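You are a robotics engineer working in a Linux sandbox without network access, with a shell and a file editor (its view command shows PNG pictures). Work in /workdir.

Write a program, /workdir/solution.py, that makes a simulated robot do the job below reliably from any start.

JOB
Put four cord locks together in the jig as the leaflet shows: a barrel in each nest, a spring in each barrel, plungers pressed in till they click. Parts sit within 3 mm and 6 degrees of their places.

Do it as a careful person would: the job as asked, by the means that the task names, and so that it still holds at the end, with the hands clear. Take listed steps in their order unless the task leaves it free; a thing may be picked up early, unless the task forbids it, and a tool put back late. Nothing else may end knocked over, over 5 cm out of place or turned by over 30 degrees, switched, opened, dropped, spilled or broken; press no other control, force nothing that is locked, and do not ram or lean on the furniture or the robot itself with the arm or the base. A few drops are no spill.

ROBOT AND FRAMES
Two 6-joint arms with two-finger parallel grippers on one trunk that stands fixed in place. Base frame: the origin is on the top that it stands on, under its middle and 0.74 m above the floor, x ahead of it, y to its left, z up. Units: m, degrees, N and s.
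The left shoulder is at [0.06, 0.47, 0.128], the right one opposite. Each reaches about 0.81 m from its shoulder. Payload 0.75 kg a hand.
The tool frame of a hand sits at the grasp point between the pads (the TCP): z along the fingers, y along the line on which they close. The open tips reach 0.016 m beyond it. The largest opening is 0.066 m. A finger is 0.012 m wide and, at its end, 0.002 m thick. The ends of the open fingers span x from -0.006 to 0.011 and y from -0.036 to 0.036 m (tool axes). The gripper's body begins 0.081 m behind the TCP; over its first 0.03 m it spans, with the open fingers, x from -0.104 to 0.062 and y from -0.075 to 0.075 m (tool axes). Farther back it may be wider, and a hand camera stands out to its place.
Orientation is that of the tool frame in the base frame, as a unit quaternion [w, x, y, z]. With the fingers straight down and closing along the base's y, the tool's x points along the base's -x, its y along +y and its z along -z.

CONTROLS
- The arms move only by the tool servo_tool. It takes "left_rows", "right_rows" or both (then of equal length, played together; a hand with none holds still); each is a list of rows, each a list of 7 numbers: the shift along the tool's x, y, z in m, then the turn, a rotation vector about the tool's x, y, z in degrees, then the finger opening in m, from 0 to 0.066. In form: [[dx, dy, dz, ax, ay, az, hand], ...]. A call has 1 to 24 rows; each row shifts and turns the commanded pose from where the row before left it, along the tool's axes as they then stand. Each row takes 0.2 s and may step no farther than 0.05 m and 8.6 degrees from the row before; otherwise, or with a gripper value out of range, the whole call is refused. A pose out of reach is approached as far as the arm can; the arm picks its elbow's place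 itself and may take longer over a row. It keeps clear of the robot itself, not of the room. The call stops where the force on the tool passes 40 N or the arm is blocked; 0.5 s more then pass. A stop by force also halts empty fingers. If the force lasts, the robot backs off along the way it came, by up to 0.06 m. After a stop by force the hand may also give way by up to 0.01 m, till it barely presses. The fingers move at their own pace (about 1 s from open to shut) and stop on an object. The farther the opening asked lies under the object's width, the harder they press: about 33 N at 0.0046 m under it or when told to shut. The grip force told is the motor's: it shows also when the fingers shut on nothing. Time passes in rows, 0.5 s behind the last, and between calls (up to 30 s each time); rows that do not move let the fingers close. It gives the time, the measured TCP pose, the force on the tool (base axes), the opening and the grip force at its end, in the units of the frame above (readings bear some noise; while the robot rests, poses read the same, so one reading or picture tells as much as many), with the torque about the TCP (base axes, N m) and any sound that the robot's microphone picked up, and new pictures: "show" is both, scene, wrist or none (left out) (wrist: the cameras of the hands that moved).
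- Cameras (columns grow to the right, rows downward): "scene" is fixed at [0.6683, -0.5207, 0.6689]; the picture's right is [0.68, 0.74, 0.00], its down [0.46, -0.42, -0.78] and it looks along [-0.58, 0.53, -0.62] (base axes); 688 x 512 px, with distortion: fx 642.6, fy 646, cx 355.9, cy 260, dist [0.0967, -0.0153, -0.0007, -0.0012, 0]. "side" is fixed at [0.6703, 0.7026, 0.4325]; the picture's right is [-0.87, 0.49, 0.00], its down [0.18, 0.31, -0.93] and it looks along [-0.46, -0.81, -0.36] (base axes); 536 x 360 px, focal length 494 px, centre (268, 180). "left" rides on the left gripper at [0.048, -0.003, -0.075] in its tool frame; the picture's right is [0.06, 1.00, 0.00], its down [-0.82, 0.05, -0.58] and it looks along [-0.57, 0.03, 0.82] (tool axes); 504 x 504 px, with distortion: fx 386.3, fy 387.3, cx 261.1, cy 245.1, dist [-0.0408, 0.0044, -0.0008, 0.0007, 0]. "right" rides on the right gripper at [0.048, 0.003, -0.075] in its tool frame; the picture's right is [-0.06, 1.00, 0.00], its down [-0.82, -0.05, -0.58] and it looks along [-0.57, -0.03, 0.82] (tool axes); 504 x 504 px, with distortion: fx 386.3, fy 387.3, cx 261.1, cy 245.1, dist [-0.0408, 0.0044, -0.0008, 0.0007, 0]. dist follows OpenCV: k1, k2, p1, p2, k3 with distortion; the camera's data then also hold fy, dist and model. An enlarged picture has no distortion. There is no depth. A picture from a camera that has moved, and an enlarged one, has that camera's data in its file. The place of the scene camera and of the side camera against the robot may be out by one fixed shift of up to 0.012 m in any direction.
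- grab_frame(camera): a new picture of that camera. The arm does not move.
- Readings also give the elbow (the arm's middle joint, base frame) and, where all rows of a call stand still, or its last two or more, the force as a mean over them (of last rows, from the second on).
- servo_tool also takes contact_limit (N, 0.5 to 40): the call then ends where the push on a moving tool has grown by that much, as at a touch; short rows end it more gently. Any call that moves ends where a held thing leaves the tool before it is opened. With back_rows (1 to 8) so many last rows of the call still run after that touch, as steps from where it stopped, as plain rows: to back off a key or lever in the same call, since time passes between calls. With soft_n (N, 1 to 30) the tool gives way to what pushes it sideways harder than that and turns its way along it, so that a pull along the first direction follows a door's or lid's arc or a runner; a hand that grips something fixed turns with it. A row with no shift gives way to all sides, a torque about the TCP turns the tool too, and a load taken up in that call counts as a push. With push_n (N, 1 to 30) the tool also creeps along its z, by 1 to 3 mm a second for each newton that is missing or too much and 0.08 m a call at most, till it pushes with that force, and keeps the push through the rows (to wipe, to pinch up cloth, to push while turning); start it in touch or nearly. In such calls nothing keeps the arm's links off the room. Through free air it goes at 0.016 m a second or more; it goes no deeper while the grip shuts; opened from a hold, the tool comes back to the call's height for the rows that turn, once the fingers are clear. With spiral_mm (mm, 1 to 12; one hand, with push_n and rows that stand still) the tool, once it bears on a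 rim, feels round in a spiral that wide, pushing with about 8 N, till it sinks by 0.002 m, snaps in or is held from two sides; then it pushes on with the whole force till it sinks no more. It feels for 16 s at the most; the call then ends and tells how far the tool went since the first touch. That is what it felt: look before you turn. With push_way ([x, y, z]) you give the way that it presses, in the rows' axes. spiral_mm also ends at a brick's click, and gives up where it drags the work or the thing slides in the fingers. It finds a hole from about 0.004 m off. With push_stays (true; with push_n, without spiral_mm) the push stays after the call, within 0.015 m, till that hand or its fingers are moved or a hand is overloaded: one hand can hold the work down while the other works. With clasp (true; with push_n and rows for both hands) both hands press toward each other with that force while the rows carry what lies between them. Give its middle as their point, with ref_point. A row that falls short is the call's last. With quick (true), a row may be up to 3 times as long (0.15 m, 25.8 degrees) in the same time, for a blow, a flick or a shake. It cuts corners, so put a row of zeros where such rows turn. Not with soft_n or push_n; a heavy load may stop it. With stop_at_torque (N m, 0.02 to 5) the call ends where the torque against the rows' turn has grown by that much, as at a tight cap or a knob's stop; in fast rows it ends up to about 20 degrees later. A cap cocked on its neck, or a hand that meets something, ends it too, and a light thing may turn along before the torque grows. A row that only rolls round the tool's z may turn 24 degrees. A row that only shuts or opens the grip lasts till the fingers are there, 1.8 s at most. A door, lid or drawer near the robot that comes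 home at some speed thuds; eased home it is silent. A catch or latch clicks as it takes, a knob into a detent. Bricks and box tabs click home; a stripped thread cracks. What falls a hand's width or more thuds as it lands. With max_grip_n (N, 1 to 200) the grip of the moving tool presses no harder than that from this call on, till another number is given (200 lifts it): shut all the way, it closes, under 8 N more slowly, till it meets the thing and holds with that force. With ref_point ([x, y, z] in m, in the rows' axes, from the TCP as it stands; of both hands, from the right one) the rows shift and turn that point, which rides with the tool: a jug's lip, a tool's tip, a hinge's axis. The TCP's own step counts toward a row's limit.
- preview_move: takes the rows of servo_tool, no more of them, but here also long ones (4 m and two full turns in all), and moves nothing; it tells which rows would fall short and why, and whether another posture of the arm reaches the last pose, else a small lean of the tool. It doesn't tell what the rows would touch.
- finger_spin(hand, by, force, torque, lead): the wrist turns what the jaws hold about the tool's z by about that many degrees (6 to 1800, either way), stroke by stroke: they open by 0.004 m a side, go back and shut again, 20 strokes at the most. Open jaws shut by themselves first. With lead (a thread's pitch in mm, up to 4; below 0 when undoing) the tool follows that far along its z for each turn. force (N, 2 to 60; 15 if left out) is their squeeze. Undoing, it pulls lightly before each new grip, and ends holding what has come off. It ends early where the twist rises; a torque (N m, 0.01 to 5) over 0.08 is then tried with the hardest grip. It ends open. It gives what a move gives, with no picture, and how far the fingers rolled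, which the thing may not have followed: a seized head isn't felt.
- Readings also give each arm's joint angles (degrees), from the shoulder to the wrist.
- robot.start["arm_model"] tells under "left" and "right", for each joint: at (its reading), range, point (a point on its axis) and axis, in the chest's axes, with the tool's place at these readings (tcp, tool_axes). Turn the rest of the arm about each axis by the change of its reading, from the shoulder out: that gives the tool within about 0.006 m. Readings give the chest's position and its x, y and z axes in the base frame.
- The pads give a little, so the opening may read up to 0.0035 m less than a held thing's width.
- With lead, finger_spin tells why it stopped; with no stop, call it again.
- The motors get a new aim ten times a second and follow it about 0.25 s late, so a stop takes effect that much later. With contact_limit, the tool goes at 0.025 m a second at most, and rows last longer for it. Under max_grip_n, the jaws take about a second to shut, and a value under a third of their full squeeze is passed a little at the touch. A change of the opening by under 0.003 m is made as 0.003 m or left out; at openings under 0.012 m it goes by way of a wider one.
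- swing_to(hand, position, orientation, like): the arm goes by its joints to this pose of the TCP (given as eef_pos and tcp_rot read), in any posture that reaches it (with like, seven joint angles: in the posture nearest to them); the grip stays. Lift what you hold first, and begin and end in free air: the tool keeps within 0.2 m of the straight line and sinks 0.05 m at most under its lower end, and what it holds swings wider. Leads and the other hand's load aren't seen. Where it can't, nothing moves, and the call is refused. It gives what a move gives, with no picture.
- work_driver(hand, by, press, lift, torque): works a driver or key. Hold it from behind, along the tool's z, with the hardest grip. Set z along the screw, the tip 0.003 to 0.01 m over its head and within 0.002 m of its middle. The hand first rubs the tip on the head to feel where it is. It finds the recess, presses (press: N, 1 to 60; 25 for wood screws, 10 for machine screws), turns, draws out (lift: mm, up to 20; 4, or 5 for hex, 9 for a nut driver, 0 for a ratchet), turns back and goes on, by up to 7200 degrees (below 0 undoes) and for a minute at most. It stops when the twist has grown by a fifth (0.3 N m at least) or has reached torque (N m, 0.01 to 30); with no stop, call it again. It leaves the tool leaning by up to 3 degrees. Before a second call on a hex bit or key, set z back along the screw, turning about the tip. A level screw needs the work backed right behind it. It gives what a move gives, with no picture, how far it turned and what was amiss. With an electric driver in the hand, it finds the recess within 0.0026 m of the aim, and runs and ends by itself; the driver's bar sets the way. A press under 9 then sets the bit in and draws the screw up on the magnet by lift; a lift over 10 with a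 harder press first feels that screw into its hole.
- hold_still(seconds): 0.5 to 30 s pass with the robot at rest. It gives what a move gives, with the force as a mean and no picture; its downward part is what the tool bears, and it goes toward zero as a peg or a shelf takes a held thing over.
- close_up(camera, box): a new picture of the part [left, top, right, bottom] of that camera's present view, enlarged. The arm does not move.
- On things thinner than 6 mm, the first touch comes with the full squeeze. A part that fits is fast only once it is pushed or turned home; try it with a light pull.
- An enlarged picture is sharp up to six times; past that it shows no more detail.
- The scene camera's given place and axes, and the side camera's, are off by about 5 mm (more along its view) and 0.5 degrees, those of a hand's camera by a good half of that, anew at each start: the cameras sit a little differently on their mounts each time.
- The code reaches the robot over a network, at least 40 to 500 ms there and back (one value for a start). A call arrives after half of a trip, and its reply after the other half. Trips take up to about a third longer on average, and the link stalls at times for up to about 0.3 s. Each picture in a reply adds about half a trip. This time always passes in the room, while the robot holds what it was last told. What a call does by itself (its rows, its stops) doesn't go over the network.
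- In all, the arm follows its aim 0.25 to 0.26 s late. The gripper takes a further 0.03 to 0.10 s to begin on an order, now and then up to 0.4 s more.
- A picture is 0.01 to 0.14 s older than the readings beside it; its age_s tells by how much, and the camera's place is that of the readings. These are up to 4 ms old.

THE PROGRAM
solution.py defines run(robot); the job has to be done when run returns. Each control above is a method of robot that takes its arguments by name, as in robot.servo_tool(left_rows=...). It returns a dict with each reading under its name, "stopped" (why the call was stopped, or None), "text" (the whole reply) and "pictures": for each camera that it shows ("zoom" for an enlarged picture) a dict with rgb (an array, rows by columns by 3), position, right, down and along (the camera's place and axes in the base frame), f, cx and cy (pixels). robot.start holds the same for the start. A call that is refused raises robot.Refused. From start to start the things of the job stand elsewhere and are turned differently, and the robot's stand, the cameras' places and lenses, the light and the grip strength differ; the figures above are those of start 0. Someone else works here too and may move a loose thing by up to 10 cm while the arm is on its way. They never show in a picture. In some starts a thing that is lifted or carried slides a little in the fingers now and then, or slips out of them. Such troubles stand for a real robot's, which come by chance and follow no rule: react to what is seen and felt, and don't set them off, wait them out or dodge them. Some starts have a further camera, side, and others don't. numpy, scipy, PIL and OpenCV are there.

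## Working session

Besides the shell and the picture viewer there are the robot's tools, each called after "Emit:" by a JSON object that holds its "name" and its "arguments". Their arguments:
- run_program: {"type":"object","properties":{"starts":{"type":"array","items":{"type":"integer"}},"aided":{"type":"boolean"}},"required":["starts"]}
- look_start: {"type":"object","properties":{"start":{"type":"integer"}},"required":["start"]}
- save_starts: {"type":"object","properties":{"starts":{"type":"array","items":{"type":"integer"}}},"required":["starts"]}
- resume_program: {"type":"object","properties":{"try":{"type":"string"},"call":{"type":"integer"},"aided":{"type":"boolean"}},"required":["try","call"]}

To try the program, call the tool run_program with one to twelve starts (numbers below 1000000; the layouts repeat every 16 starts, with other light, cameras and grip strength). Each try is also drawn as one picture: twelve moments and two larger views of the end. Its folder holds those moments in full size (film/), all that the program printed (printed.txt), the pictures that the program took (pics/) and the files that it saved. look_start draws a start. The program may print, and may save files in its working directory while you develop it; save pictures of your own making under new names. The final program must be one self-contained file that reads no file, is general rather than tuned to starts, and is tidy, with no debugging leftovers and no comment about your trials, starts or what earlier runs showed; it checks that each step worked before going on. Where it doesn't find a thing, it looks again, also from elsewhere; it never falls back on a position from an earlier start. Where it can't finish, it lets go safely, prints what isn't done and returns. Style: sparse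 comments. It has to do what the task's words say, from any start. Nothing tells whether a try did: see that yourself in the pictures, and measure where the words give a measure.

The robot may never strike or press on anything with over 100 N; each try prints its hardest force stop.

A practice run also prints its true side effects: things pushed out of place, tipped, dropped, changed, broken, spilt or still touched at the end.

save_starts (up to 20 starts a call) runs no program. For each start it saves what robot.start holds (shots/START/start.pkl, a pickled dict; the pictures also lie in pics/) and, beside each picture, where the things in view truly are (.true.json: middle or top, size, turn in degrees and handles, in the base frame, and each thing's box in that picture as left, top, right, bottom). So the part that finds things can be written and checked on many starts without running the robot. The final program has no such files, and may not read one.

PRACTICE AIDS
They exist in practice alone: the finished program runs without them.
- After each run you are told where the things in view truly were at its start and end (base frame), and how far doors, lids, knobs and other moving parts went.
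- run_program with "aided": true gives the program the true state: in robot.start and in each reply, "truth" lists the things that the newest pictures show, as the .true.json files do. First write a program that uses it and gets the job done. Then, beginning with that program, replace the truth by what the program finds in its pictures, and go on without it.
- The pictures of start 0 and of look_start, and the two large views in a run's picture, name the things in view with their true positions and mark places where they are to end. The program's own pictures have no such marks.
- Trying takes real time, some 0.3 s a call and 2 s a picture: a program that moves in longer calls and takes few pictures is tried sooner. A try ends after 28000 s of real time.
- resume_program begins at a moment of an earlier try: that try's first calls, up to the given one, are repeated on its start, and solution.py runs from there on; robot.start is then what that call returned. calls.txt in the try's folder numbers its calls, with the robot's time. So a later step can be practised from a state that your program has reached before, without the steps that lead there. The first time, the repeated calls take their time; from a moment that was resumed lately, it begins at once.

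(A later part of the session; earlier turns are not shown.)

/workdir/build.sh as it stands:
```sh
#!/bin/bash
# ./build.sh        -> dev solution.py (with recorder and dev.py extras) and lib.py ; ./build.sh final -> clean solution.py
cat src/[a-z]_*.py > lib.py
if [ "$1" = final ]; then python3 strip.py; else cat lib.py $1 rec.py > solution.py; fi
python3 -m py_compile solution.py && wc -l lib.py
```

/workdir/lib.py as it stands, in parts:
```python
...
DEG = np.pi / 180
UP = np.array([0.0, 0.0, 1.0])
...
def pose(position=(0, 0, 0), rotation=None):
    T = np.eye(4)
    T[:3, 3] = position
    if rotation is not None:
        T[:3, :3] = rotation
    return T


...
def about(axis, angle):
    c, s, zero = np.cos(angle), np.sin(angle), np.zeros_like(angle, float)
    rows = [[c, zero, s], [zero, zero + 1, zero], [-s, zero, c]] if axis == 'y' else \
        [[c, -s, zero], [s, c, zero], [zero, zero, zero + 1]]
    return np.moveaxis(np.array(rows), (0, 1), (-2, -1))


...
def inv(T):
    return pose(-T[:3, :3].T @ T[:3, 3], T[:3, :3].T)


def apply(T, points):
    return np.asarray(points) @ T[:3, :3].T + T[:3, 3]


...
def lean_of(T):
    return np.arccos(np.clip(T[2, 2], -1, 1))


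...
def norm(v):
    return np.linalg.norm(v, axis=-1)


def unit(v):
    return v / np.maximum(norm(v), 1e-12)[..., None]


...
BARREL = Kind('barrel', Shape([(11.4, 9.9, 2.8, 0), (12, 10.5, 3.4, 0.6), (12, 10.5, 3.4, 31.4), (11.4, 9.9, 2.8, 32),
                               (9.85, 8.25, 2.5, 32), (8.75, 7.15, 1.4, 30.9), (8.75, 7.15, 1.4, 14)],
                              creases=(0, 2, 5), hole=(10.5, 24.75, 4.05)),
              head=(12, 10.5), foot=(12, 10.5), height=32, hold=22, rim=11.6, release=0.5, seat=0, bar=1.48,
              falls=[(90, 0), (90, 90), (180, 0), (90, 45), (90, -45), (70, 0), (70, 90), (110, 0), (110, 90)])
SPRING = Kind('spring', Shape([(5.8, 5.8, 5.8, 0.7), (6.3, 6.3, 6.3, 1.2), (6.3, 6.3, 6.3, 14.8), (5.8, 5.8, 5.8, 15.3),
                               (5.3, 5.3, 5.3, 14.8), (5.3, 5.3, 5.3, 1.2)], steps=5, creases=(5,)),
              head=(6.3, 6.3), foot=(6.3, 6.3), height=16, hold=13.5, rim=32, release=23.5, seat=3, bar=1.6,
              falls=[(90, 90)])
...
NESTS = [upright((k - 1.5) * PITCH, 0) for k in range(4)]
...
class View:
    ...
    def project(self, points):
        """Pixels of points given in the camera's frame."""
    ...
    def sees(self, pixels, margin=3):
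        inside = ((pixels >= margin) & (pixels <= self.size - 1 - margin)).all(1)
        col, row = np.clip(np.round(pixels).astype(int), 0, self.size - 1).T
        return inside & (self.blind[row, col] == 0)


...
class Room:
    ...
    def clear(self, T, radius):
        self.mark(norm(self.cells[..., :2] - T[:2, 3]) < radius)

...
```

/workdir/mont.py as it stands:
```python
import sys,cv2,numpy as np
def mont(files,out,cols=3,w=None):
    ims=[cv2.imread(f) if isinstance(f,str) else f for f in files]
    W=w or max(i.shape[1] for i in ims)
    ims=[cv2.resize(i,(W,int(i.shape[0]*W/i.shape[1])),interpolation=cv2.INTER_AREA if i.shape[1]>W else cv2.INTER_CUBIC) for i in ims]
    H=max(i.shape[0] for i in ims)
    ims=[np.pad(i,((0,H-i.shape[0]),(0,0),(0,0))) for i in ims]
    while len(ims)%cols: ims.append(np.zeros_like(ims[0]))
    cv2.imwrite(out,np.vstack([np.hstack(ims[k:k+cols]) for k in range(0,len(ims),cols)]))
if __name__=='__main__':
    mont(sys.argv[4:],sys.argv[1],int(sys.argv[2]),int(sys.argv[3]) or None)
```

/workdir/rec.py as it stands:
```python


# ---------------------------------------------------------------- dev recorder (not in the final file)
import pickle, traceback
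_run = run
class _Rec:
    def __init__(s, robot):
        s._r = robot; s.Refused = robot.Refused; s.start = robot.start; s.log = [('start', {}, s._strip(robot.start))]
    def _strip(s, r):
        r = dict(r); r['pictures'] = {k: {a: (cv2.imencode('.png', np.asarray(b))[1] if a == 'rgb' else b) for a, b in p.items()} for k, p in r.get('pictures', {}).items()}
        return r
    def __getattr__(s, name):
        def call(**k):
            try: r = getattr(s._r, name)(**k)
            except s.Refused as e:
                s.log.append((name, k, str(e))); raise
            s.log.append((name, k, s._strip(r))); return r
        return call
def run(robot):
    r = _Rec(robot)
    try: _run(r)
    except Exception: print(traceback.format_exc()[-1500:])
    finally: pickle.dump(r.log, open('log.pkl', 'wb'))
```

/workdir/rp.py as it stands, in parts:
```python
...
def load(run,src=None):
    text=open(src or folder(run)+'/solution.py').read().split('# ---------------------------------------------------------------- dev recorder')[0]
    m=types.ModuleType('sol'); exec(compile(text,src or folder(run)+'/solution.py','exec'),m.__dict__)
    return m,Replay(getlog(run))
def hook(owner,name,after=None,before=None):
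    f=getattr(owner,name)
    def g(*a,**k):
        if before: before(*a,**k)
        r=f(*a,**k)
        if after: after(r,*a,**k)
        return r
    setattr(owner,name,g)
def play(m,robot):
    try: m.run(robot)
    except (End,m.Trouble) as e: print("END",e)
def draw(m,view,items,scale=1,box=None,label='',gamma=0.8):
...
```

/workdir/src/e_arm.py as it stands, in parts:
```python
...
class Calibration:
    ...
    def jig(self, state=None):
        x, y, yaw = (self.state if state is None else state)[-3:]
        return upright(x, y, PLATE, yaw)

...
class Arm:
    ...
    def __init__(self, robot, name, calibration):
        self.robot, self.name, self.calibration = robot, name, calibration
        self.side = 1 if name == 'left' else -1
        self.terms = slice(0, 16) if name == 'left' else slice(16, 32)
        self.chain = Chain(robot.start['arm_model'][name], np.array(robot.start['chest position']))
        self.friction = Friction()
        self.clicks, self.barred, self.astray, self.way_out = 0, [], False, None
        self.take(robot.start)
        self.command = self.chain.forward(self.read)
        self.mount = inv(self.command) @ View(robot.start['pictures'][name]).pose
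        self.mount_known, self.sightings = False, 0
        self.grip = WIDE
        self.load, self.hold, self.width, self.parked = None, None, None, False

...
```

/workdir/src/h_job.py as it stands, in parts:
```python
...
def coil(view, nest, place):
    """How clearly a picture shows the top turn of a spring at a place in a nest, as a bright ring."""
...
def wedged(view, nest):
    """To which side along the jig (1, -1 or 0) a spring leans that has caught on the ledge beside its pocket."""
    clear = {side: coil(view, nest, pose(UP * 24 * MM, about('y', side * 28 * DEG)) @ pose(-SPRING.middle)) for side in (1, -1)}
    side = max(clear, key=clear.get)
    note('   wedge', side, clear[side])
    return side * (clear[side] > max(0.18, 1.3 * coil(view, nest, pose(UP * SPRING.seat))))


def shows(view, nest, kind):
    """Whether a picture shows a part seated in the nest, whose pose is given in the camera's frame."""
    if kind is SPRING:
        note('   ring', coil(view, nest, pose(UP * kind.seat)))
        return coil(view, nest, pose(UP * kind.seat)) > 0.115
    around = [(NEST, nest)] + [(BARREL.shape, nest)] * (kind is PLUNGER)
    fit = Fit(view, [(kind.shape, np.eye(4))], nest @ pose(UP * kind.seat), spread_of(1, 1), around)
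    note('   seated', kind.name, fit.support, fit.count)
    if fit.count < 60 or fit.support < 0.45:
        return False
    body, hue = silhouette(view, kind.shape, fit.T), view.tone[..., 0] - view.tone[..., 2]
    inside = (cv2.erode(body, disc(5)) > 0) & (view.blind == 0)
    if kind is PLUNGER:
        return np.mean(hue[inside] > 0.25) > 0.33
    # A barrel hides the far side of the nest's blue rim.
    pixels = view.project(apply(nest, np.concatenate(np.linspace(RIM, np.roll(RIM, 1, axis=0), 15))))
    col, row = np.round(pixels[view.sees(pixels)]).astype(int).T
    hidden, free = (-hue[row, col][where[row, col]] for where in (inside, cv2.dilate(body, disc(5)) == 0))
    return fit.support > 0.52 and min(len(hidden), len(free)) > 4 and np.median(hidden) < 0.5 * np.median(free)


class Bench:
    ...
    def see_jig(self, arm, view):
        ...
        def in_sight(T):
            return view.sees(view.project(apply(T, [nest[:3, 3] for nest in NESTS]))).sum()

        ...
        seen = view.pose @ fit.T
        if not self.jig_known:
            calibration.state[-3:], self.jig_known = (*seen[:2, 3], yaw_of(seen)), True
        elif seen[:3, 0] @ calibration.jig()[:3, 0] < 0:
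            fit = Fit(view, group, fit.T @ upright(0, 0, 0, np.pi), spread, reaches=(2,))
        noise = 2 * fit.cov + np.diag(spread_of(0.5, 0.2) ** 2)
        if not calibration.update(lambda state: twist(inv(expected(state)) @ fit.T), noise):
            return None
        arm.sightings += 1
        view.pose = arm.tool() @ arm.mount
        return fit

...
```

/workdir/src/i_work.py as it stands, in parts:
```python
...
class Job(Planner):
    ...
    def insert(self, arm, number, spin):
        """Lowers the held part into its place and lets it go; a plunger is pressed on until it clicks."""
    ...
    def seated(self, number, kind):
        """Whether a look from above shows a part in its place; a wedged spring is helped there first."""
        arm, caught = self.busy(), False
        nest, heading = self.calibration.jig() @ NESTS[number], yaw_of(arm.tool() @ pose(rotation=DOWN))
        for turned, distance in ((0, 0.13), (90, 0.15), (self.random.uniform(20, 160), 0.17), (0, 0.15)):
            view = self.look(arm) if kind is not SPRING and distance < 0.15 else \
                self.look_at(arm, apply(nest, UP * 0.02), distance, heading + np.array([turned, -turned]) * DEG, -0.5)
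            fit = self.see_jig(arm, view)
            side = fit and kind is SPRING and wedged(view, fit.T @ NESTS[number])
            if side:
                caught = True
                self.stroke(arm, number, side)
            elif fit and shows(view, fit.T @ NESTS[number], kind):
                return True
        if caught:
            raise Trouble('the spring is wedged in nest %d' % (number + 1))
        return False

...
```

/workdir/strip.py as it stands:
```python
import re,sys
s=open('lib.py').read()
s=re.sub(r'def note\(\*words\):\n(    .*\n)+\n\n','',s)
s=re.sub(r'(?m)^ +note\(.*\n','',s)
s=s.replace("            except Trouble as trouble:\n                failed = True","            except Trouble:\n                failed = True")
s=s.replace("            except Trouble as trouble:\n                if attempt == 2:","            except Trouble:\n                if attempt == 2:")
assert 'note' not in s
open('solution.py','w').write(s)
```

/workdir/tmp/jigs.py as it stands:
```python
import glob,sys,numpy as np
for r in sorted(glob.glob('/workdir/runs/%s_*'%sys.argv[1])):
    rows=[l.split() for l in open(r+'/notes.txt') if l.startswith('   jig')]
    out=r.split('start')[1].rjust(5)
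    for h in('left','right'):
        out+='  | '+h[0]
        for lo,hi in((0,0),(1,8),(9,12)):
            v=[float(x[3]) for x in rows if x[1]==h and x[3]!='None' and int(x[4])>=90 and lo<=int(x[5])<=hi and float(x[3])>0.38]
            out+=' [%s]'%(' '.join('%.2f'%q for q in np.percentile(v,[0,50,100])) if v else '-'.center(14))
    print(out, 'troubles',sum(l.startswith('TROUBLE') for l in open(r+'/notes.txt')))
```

View /workdir/tmp/o.png

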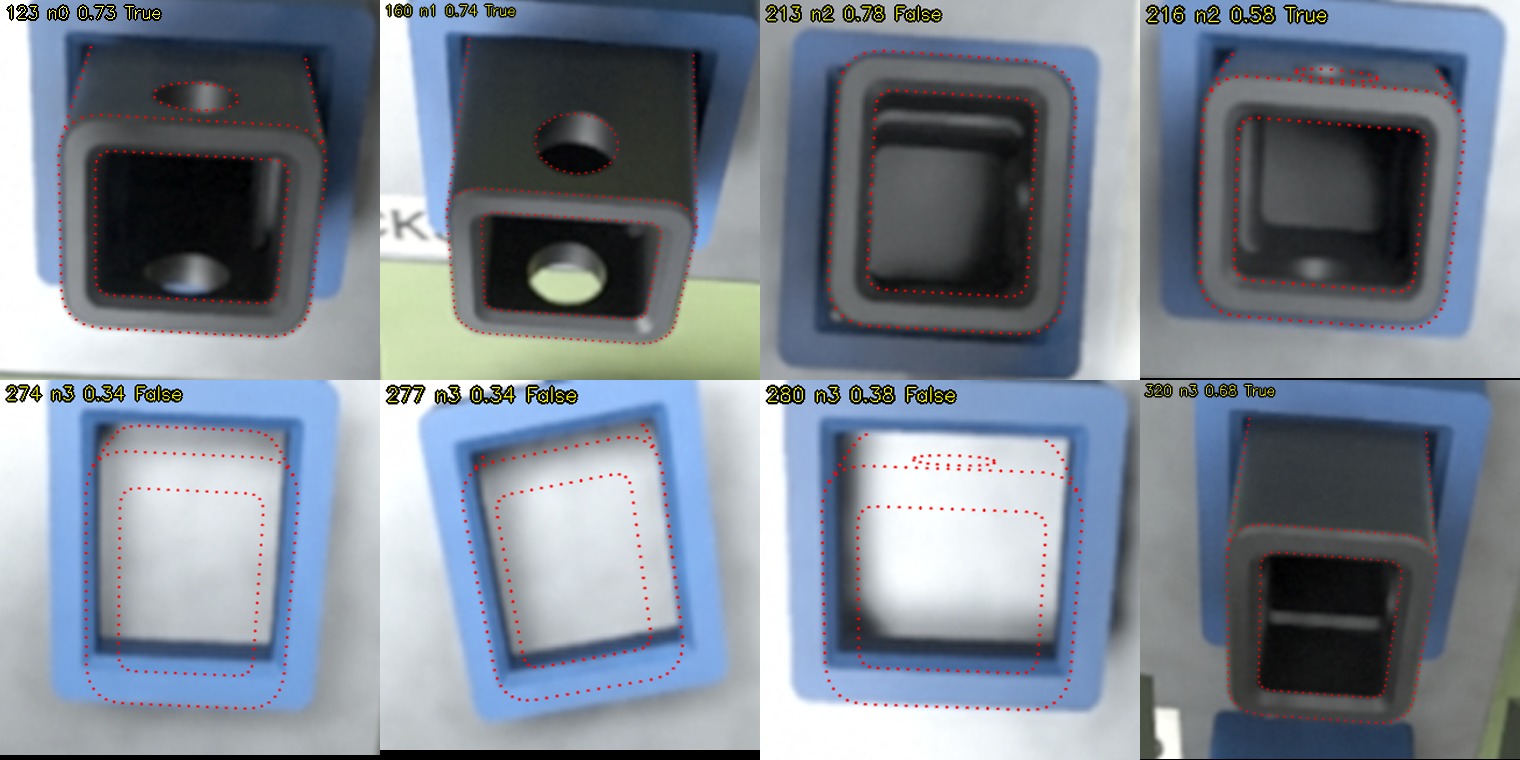

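```bash
cd /workdir && python3 - <<'EOF'
def sub(p,a,b):
    s=open(p).read(); assert s.count(a)==1,(p,a); open(p,'w').write(s.replace(a,b))
sub('src/e_arm.py',"self.mount_known, self.sightings = False, 0","self.mount_known, self.sightings, self.clearest = False, 0, 0")
sub('src/h_job.py',"""        if not fit or fit.support < (0.55 if arm.sightings > 2 else 0.68) or fit.count < 90 \\
                or lean_of(view.pose @ fit.T) > 15 * DEG or (not arm.sightings and in_sight(fit.T) < 4):
""","""        # A soft camera shows every edge less clearly, so the bar follows its best picture.
        bar = 0.68 if not arm.sightings else (0.55 if arm.sightings > 2 else 0.8) * arm.clearest
        if not fit or fit.support < bar or fit.count < 90 or lean_of(view.pose @ fit.T) > 15 * DEG \\
                or (not arm.sightings and in_sight(fit.T) < 4):
""")
sub('src/h_job.py',"        arm.sightings += 1\n","        arm.sightings, arm.clearest = arm.sightings + 1, max(arm.clearest, fit.support)\n")
sub('src/h_job.py',"if fit.count < 60 or fit.support < 0.45:","if fit.count < 60 or fit.support < 0.38:")
sub('src/i_work.py',"""            side = fit and kind is SPRING and wedged(view, fit.T @ NESTS[number])
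""","""            place = (fit.T if fit else inv(view.pose) @ self.calibration.jig()) @ NESTS[number]
            side = kind is SPRING and wedged(view, place)
""")
sub('src/i_work.py',"elif fit and shows(view, fit.T @ NESTS[number], kind):","elif shows(view, place, kind):")
EOF
sed -i 's/(0.55 if arm.sightings > 2 else 0.8) \* arm.clearest/(0.55 if arm.sightings > 2 else 0.75) * arm.clearest/' src/h_job.py; ./build.sh; cat > tmp/pres6.py <<'EOF'
"""shows() at the PREDICTED place, for the nest that seated() looked at: each kind against what truly is there"""
from rp import *
sys.path.insert(0,'tmp'); from jfit import *
import collections
c=collections.Counter(); rng=np.random.default_rng(0)
for f in sorted(glob.glob('tmp/vs4/*.pkl')):
    for d in pickle.load(open(f,'rb')):
        if d['by']!='seated': continue
        v=mk(d)
        for k in range(4):
            T=d['exp']@m.NESTS[k]; p=m.apply(T,[(0,0,0.02)])
            if not v.sees(v.project(p),35)[0] or m.norm(p[0])>0.2: continue
            have=d['filled'][k]
            if len(have)<3 and k==d['number'] and d['kind'] not in have: pass
            top=have[-1] if have else 'empty'
            for kind in m.KINDS:
                if kind is m.SPRING and (d['kind']!='spring' or k!=d['number']) and top=='spring': continue
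                c[kind.name,'nest holds '+top,bool(m.shows(v,T,kind))]+=1
            if top in('spring','plunger','barrel'): c['wedge','nest holds '+top,bool(m.wedged(v,T))]+=1
for k in sorted({k[:2] for k in c}): print(k,'yes',c[k+(True,)],'no',c[k+(False,)])
EOF
./py tmp/pres6.py; ./py tmp/pres5.py
```

```text
1810 lib.py
('barrel', 'nest holds barrel') yes 90 no 5
('barrel', 'nest holds empty') yes 0 no 30
('barrel', 'nest holds plunger') yes 13 no 184
('barrel', 'nest holds spring') yes 81 no 0
('plunger', 'nest holds barrel') yes 0 no 95
('plunger', 'nest holds empty') yes 0 no 30
('plunger', 'nest holds plunger') yes 195 no 2
('plunger', 'nest holds spring') yes 0 no 81
('spring', 'nest holds barrel') yes 0 no 95
('spring', 'nest holds empty') yes 0 no 30
('spring', 'nest holds plunger') yes 0 no 197
('spring', 'nest holds spring') yes 42 no 1
('wedge', 'nest holds barrel') yes 14 no 81
('wedge', 'nest holds plunger') yes 0 no 197
('wedge', 'nest holds spring') yes 1 no 80
('barrel', False, False, False) 82
('barrel', False, False, True) 178
('barrel', True, False, False) 65
('barrel', True, False, True) 3
('barrel', True, True, True) 88
('plunger', False, False, False) 61
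('plunger', False, False, True) 76
('plunger', True, False, False) 31
('plunger', True, True, True) 76
('spring', False, False, False) 121
('spring', False, False, True) 35
('spring', True, False, False) 67
('spring', True, True, False) 27
('spring', True, True, True) 43
```

```bash
cd /workdir && cat > tmp/pres7.py <<'EOF'
from rp import *
sys.path.insert(0,'tmp'); from jfit import *
rows=[]; ims=[]
files=sorted(glob.glob('tmp/vs4/*.pkl'))+sorted(glob.glob('tmp/vs2/*.pkl'))
for f in files:
    S=pickle.load(open(f,'rb')); S=S[1] if isinstance(S,tuple) else S
    for d in S:
        if d['T'] is None or d['load']: continue
        v=None
        for k in range(4):
            if d['filled'][k] not in(['barrel'],['barrel','spring']): continue
            T=d['T']@m.NESTS[k]; p=m.apply(T,[(0,0,0.02)])
            v=v or mk(d)
            if not v.sees(v.project(p),35)[0] or m.norm(p[0])>0.24: continue
            eye=m.unit(m.inv(T)[:3,3]-m.UP*0.02); slant=np.degrees(np.arccos(eye[2]))
            w={s:m.coil(v,T,m.pose(m.UP*24*m.MM,m.about('y',s*28*m.DEG))@m.pose(-m.SPRING.middle)) for s in(1,-1)}
            rows.append((len(d['filled'][k]),slant,max(w.values()),m.coil(v,T,m.pose(m.UP*m.SPRING.seat)),d['run'],d['n']))
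            if rows[-1][0]==1 and rows[-1][2]>0.18 and len(ims)<12:
                s=max(w,key=w.get)
                ims.append(draw(m,v,[([(m.NEST,np.eye(4))],T,[(m.BARREL.shape,T)])],3,'auto','slant %.0f w %.2f side %d'%(slant,w[s],s)))
pickle.dump(rows,open('tmp/pres7.pkl','wb'))
for n,name in((1,'empty barrel'),(2,'seated spring')):
    for lo,hi in((0,10),(10,20),(20,30),(30,90)):
        r=np.array([x[2:4] for x in rows if x[0]==n and lo<=x[1]<hi])
        if len(r): print(name,'slant',lo,hi,len(r),'wedge score',np.percentile(r[:,0],[50,90,100]),'ring',np.percentile(r[:,1],[0,10,50,100]),'fires',int((r[:,0]>np.maximum(.18,1.3*r[:,1])).sum()))
mont(ims,'tmp/o.png',6,280)
EOF
./py tmp/pres7.py; grep -h "wedge" runs/030_start38/notes.txt runs/031_start1033/notes.txt runs/033_start1033/notes.txt | paste -s
```

```text
empty barrel slant 0 10 13 wedge score [0.04 0.07 0.09] ring [0.01 0.01 0.04 0.07] fires 0
empty barrel slant 10 20 22 wedge score [0.05 0.09 0.13] ring [0.02 0.02 0.04 0.05] fires 0
empty barrel slant 20 30 81 wedge score [0.07 0.23 0.32] ring [0.01 0.02 0.03 0.09] fires 16
empty barrel slant 30 90 68 wedge score [0.1  0.23 0.31] ring [0.   0.   0.   0.07] fires 13
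seated spring slant 0 10 57 wedge score [0.07 0.33 0.69] ring [0.01 0.28 0.52 0.86] fires 0
seated spring slant 10 20 1 wedge score [0.19 0.19 0.19] ring [0.47 0.47 0.47 0.47] fires 0
seated spring slant 20 30 79 wedge score [0.11 0.2  0.32] ring [0.02 0.19 0.31 0.64] fires 1
seated spring slant 30 90 17 wedge score [0.12 0.17 0.2 ] ring [0.   0.   0.   0.39] fires 0
   wedge -1 0.8838239	   wedge 1 0.35052943	   wedge -1 0.18517733	   wedge -1 0.1995498	   wedge 1 0.03501916	   wedge -1 0.51373696	   wedge -1 0.3980664	   wedge -1 0.39510536	   wedge -1 0.5192132	   wedge -1 0.5713856	   wedge 1 0.32711613
```

View /workdir/tmp/o.png

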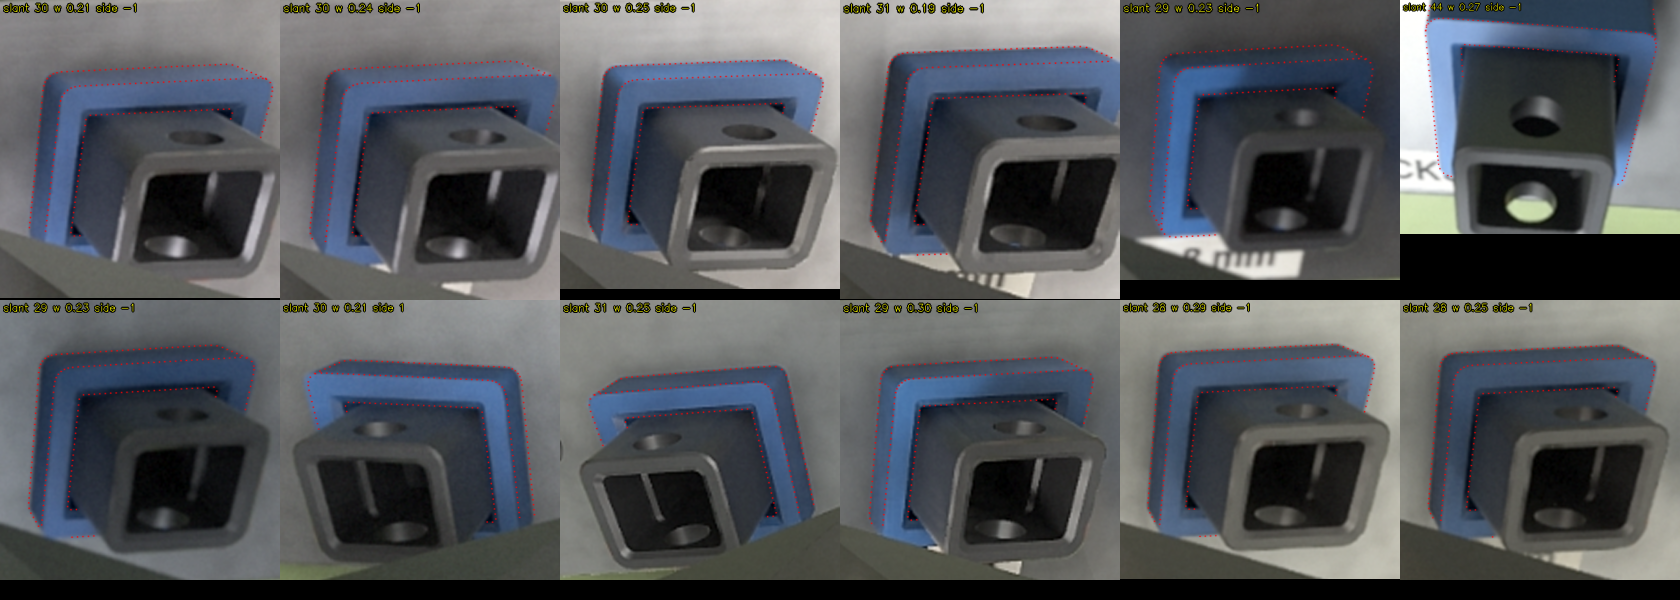

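```bash
cd /workdir && python3 - <<'EOF'
def sub(p,a,b):
    s=open(p).read(); assert s.count(a)==1,(p,a); open(p,'w').write(s.replace(a,b))
sub('src/h_job.py',"""    return side * (clear[side] > max(0.18, 1.3 * coil(view, nest, pose(UP * SPRING.seat))))
""","""    # Seen aslant, the barrel's rim can pass for a faint ring.
    least = 0.18 if unit(inv(nest)[:3, 3] - UP * 0.02)[2] > np.cos(20 * DEG) else 0.35
    return side * (clear[side] > max(least, 1.3 * coil(view, nest, pose(UP * SPRING.seat))))
""")
EOF
./build.sh; cat > tmp/w27.py <<'EOF'
from rp import *
import lib
lib.note=lambda *a:print('    ',*a)
run,upto=sys.argv[1],int(sys.argv[2])
m,robot=load(run); m.note=lambda *a:None; robot.log=robot.log[:upto+1]; last=[]
hook(m,'shows',before=lambda v,n,k:last.append((v,n)))
play(m,robot); v,T=last[-1]
print(run,'slant %.0f'%np.degrees(np.arccos(m.unit(m.inv(T)[:3,3]-m.UP*0.02)[2])),'wedged ->',lib.wedged(v,T))
EOF
(./py tmp/w27.py 027_start38 284 &); ./py tmp/w27.py 027_start1033 398; ./py tmp/pres6.py | grep wedge
```

```text
1812 lib.py
END log ends
        wedge -1 0.7547641
027_start38 slant 9 wedged -> -1
END log ends
        wedge -1 0.45701778
027_start1033 slant 8 wedged -> -1
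('wedge', 'nest holds barrel') yes 0 no 95
('wedge', 'nest holds plunger') yes 0 no 197
('wedge', 'nest holds spring') yes 0 no 81
```

```bash
cd /workdir && cp -r src src_v036
```

```text
(no output)
```

Emit:
{"name": "run_program", "arguments": {"starts": [1005,1006,55,8,1048,1059], "aided": true}}

```text
start 1005: the program ran to its end; ended at 896 s after 607 calls; force stops 0; side effects: none; picture: runs/036_start1005/film.png
truly, at the start (base frame, m): cord lock barrel middle [0.284, -0.167, 0.016], turned 82.0 degrees; steel spring middle [-0.017, -0.203, 0.008], turned 123.0 degrees; cord lock barrel middle [0.206, -0.136, 0.016], turned 75.0 degrees; steel spring middle [0.159, -0.175, 0.008], turned 55.0 degrees; cord lock barrel middle [0.182, -0.263, 0.016], turned 99.0 degrees; steel spring middle [0.122, -0.286, 0.008], turned 114.0 degrees; cord lock barrel middle [0.228, -0.182, 0.016], turned 111.0 degrees; steel spring middle [0.034, -0.211, 0.008], turned 58.0 degrees; cord lock plunger middle [0.062, 0.15, 0.014], turned 106.0 degrees; cord lock plunger middle [0.172, 0.279, 0.014], turned 111.0 degrees; cord lock plunger middle [0.231, 0.133, 0.014], turned 74.0 degrees; cord lock plunger middle [0.191, 0.145, 0.014], turned 88.0 degrees
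truly, at the end (base frame, m): cord lock barrel middle [0.126, -0.018, 0.026], turned -90.0 degrees; steel spring middle [0.126, 0.038, 0.021], turned -137.0 degrees; cord lock barrel middle [0.126, 0.094, 0.026], turned 90.0 degrees; cord lock barrel middle [0.126, -0.074, 0.026], turned -90.0 degrees; cord lock barrel middle [0.126, 0.038, 0.026], turned 90.0 degrees; steel spring middle [0.125, -0.018, 0.021], turned 153.0 degrees; cord lock plunger middle [0.126, 0.038, 0.043], turned 91.0 degrees; cord lock plunger middle [0.126, 0.094, 0.043], turned 92.0 degrees; cord lock plunger middle [0.126, -0.074, 0.043], turned 90.0 degrees; cord lock plunger middle [0.126, -0.018, 0.043], turned 91.0 degrees
All four cord locks are put together.

start 1006: the program ran to its end; ended at 955 s after 647 calls; force stops 0; side effects: none; picture: runs/036_start1006/film.png
truly, at the start (base frame, m): cord lock barrel middle [0.199, -0.107, 0.016], turned 91.0 degrees; steel spring middle [-0.02, -0.238, 0.008], turned 105.0 degrees; cord lock barrel middle [0.301, -0.146, 0.016], turned 110.0 degrees; steel spring middle [0.014, -0.109, 0.008], turned 91.0 degrees; cord lock barrel middle [0.138, -0.232, 0.016], turned 110.0 degrees; steel spring middle [0.055, -0.111, 0.008], turned 79.0 degrees; cord lock barrel middle [0.186, -0.199, 0.016], turned 61.0 degrees; steel spring middle [0.091, -0.251, 0.008], turned 85.0 degrees; cord lock plunger middle [0.052, 0.124, 0.014], turned 111.0 degrees; cord lock plunger middle [0.143, 0.314, 0.014], turned 105.0 degrees; cord lock plunger middle [0.014, 0.079, 0.014], turned 111.0 degrees; cord lock plunger middle [0.21, 0.212, 0.014], turned 123.0 degrees
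truly, at the end (base frame, m): cord lock barrel middle [0.126, 0.094, 0.026], turned 90.0 degrees; cord lock barrel middle [0.126, -0.018, 0.026], turned -90.0 degrees; steel spring middle [0.127, 0.038, 0.021], turned 159.0 degrees; cord lock barrel middle [0.126, -0.074, 0.026], turned 90.0 degrees; steel spring middle [0.126, 0.094, 0.021], turned 150.0 degrees; cord lock barrel middle [0.126, 0.038, 0.026], turned -90.0 degrees; cord lock plunger middle [0.126, -0.074, 0.043], turned 90.0 degrees; cord lock plunger middle [0.126, 0.094, 0.043], turned 89.0 degrees; cord lock plunger middle [0.126, 0.038, 0.043], turned 89.0 degrees; cord lock plunger middle [0.126, -0.018, 0.043], turned 91.0 degrees
All four cord locks are put together.

start 55: the program ran to its end; ended at 836 s after 635 calls; force stops 0; side effects: none; picture: runs/036_start55/film.png
truly, at the start (base frame, m): cord lock barrel middle [0.245, -0.272, 0.016], turned 63.0 degrees; steel spring middle [0.035, -0.216, 0.008], turned 118.0 degrees; cord lock barrel middle [0.265, -0.198, 0.016], turned 87.0 degrees; steel spring middle [0.169, -0.217, 0.008], turned 71.0 degrees; cord lock barrel middle [0.182, -0.26, 0.016], turned 60.0 degrees; steel spring middle [0.089, -0.256, 0.008], turned 119.0 degrees; cord lock barrel middle [0.285, -0.079, 0.016], turned 76.0 degrees; steel spring middle [0.135, -0.233, 0.008], turned 120.0 degrees; cord lock plunger middle [0.051, 0.153, 0.014], turned 108.0 degrees; cord lock plunger middle [0.229, 0.144, 0.014], turned 97.0 degrees; cord lock plunger middle [0.172, 0.2, 0.014], turned 89.0 degrees; cord lock plunger middle [0.217, 0.201, 0.014], turned 98.0 degrees
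truly, at the end (base frame, m): cord lock barrel middle [0.126, 0.038, 0.026], turned -90.0 degrees; cord lock barrel middle [0.126, -0.018, 0.026], turned 90.0 degrees; cord lock barrel middle [0.126, 0.094, 0.026], turned 90.0 degrees; cord lock barrel middle [0.126, -0.074, 0.026], turned -90.0 degrees; cord lock plunger middle [0.126, -0.018, 0.043], turned 91.0 degrees; cord lock plunger middle [0.126, -0.074, 0.043], turned 90.0 degrees; cord lock plunger middle [0.126, 0.094, 0.043], turned 91.0 degrees; cord lock plunger middle [0.126, 0.038, 0.043], turned 91.0 degrees
All four cord locks are put together.

start 8: the program ran to its end; ended at 1099 s after 745 calls; force stops 0; side effects: none; picture: runs/036_start8/film.png
truly, at the start (base frame, m): cord lock barrel middle [0.032, 0.321, 0.016], turned -99.0 degrees; steel spring middle [0.184, 0.283, 0.008], turned -55.0 degrees; cord lock barrel middle [-0.012, 0.21, 0.016], turned -88.0 degrees; steel spring middle [0.041, 0.164, 0.008], turned -73.0 degrees; cord lock barrel middle [0.134, 0.342, 0.016], turned -96.0 degrees; steel spring middle [0.184, 0.352, 0.008], turned -72.0 degrees; cord lock barrel middle [0.033, 0.117, 0.016], turned -51.0 degrees; steel spring middle [0.147, 0.283, 0.008], turned -55.0 degrees; cord lock plunger middle [0.063, -0.162, 0.014], turned -115.0 degrees; cord lock plunger middle [0.022, -0.23, 0.014], turned -77.0 degrees; cord lock plunger middle [0.112, -0.181, 0.014], turned -89.0 degrees; cord lock plunger middle [0.2, -0.129, 0.014], turned -62.0 degrees; shock cord reel middle [0.5, -0.43, 0.043], turned 30.0 degrees; shock cord reel middle [0.52, -0.31, 0.043], turned 154.0 degrees
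truly, at the end (base frame, m): cord lock barrel middle [0.124, 0.068, 0.026], turned 90.0 degrees; cord lock barrel middle [0.124, 0.012, 0.026], turned 90.0 degrees; cord lock barrel middle [0.124, 0.124, 0.026], turned -90.0 degrees; steel spring middle [0.125, 0.124, 0.021], turned 9.0 degrees; cord lock barrel middle [0.124, -0.044, 0.026], turned 90.0 degrees; steel spring middle [0.123, 0.069, 0.021], turned 127.0 degrees; cord lock plunger middle [0.124, 0.068, 0.043], turned -90.0 degrees; cord lock plunger middle [0.124, -0.044, 0.043], turned -91.0 degrees; cord lock plunger middle [0.124, 0.012, 0.043], turned -90.0 degrees; cord lock plunger middle [0.124, 0.124, 0.043], turned -90.0 degrees; shock cord reel middle [0.5, -0.43, 0.043], turned 30.0 degrees; shock cord reel middle [0.52, -0.31, 0.043], turned 154.0 degrees; leaflet middle [0.385, 0.064, 0.133], turned -83.0 degrees
All four cord locks are put together.

start 1048: the program ran to its end; ended at 729 s after 603 calls; force stops 0; side effects: none; picture: runs/036_start1048/film.png
truly, at the start (base frame, m): cord lock barrel middle [0.032, 0.321, 0.016], turned -99.0 degrees; steel spring middle [0.184, 0.283, 0.008], turned -55.0 degrees; cord lock barrel middle [-0.012, 0.21, 0.016], turned -88.0 degrees; steel spring middle [0.041, 0.164, 0.008], turned -73.0 degrees; cord lock barrel middle [0.134, 0.342, 0.016], turned -96.0 degrees; steel spring middle [0.184, 0.352, 0.008], turned -72.0 degrees; cord lock barrel middle [0.033, 0.117, 0.016], turned -51.0 degrees; steel spring middle [0.147, 0.283, 0.008], turned -55.0 degrees; cord lock plunger middle [0.063, -0.162, 0.014], turned -115.0 degrees; cord lock plunger middle [0.022, -0.23, 0.014], turned -77.0 degrees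; cord lock plunger middle [0.112, -0.181, 0.014], turned -89.0 degrees; cord lock plunger middle [0.2, -0.129, 0.014], turned -62.0 degrees; shock cord reel middle [0.5, -0.43, 0.043], turned 30.0 degrees; shock cord reel middle [0.52, -0.31, 0.043], turned 154.0 degrees
truly, at the end (base frame, m): cord lock barrel middle [0.124, 0.068, 0.026], turned 90.0 degrees; steel spring middle [0.124, 0.012, 0.021], turned 65.0 degrees; cord lock barrel middle [0.124, 0.012, 0.026], turned 90.0 degrees; steel spring middle [0.125, -0.045, 0.021], turned -78.0 degrees; cord lock barrel middle [0.124, 0.124, 0.026], turned -90.0 degrees; steel spring middle [0.124, 0.124, 0.021], turned -174.0 degrees; cord lock barrel middle [0.124, -0.044, 0.026], turned 90.0 degrees; steel spring middle [0.124, 0.068, 0.021], turned 122.0 degrees; cord lock plunger middle [0.124, 0.068, 0.043], turned -90.0 degrees; cord lock plunger middle [0.124, -0.044, 0.043], turned -91.0 degrees; cord lock plunger middle [0.124, 0.012, 0.043], turned -89.0 degrees; cord lock plunger middle [0.124, 0.124, 0.043], turned -90.0 degrees; shock cord reel middle [0.5, -0.43, 0.043], turned 30.0 degrees; shock cord reel middle [0.52, -0.31, 0.043], turned 154.0 degrees; leaflet middle [0.385, 0.064, 0.133], turned -83.0 degrees
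All four cord locks are put together.

start 1059: the program ran to its end; ended at 931 s after 665 calls; force stops 0; side effects: none; picture: runs/036_start1059/film.png
truly, at the start (base frame, m): cord lock barrel middle [0.265, -0.283, 0.016], turned 96.0 degrees; steel spring middle [0.058, -0.191, 0.008], turned 62.0 degrees; cord lock barrel middle [0.27, -0.114, 0.016], turned 80.0 degrees; steel spring middle [0.044, -0.102, 0.008], turned 115.0 degrees; cord lock barrel middle [0.235, -0.21, 0.016], turned 64.0 degrees; steel spring middle [-0.034, -0.255, 0.008], turned 66.0 degrees; cord lock barrel middle [0.159, -0.159, 0.016], turned 97.0 degrees; steel spring middle [-0.019, -0.14, 0.008], turned 70.0 degrees; cord lock plunger middle [0.21, 0.202, 0.014], turned 120.0 degrees; cord lock plunger middle [0.191, 0.314, 0.014], turned 121.0 degrees; cord lock plunger middle [0.044, 0.221, 0.014], turned 85.0 degrees; cord lock plunger middle [0.027, 0.289, 0.014], turned 79.0 degrees
truly, at the end (base frame, m): cord lock barrel middle [0.126, -0.074, 0.026], turned 90.0 degrees; steel spring middle [0.126, -0.074, 0.021], turned 7.0 degrees; cord lock barrel middle [0.126, 0.094, 0.026], turned 90.0 degrees; steel spring middle [0.126, 0.094, 0.021], turned 19.0 degrees; cord lock barrel middle [0.126, -0.018, 0.026], turned 90.0 degrees; cord lock barrel middle [0.126, 0.038, 0.026], turned 90.0 degrees; steel spring middle [0.126, 0.038, 0.021], turned 95.0 degrees; cord lock plunger middle [0.126, -0.074, 0.043], turned -89.0 degrees; cord lock plunger middle [0.126, 0.038, 0.043], turned 91.0 degrees; cord lock plunger middle [0.126, -0.018, 0.043], turned 90.0 degrees; cord lock plunger middle [0.126, 0.094, 0.043], turned 90.0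 degrees
All four cord locks are put together.
```

```bash
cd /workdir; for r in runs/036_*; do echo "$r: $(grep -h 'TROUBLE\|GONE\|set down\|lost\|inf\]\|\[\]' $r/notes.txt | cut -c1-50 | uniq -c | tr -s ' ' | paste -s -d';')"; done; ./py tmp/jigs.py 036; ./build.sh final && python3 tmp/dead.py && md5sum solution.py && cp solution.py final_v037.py
```

```text
runs/036_start1005: 
runs/036_start1006:  1 TROUBLE the grip missed the spring; 1 TROUBLE the spring is not where it was seen; 1 fill spring 0 []
runs/036_start1048: 
runs/036_start1059:  1 TROUBLE the grip missed the spring; 1 TROUBLE the spring is not where it was seen; 1 fill spring 0 []
runs/036_start55:  1 TROUBLE the barrel is not where it was seen; 1 set down barrel [ -12. -144. 0.] 0.0; 1 fill barrel 0 []
runs/036_start8:  1 TROUBLE the barrel did not go in; 1 GONE barrel 2; 4 fill barrel 3 []; 5 fill barrel 2 []
 1005  | l [0.72 0.78 0.83] [0.59 0.59 0.59] [0.49 0.54 0.60]  | r [0.79 0.88 0.93] [0.66 0.72 0.79] [      -       ] troubles 0
 1006  | l [0.73 0.76 0.80] [0.59 0.59 0.59] [0.50 0.56 0.66]  | r [0.85 0.89 0.93] [0.70 0.78 0.84] [      -       ] troubles 2
 1048  | l [0.78 0.83 0.85] [0.60 0.71 0.76] [      -       ]  | r [0.79 0.86 0.89] [0.70 0.70 0.70] [0.58 0.62 0.70] troubles 0
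 1059  | l [0.80 0.83 0.87] [0.63 0.63 0.63] [0.55 0.60 0.63]  | r [0.82 0.87 0.94] [0.68 0.73 0.85] [      -       ] troubles 2
   55  | l [0.77 0.80 0.84] [0.65 0.65 0.65] [0.52 0.57 0.62]  | r [0.84 0.88 0.92] [0.66 0.77 0.84] [      -       ] troubles 1
    8  | l [0.72 0.81 0.85] [0.55 0.68 0.83] [      -       ]  | r [0.72 0.80 0.84] [0.69 0.69 0.69] [0.54 0.58 0.67] troubles 1
1812 lib.py
once: ['numpy', 'run']
unused in edges {'eye'}
unused in hides {'eye'}
attrs never read set()
undefined set()
long lines []
023b496368b31662a8d9f1338f1342e6  solution.py
```

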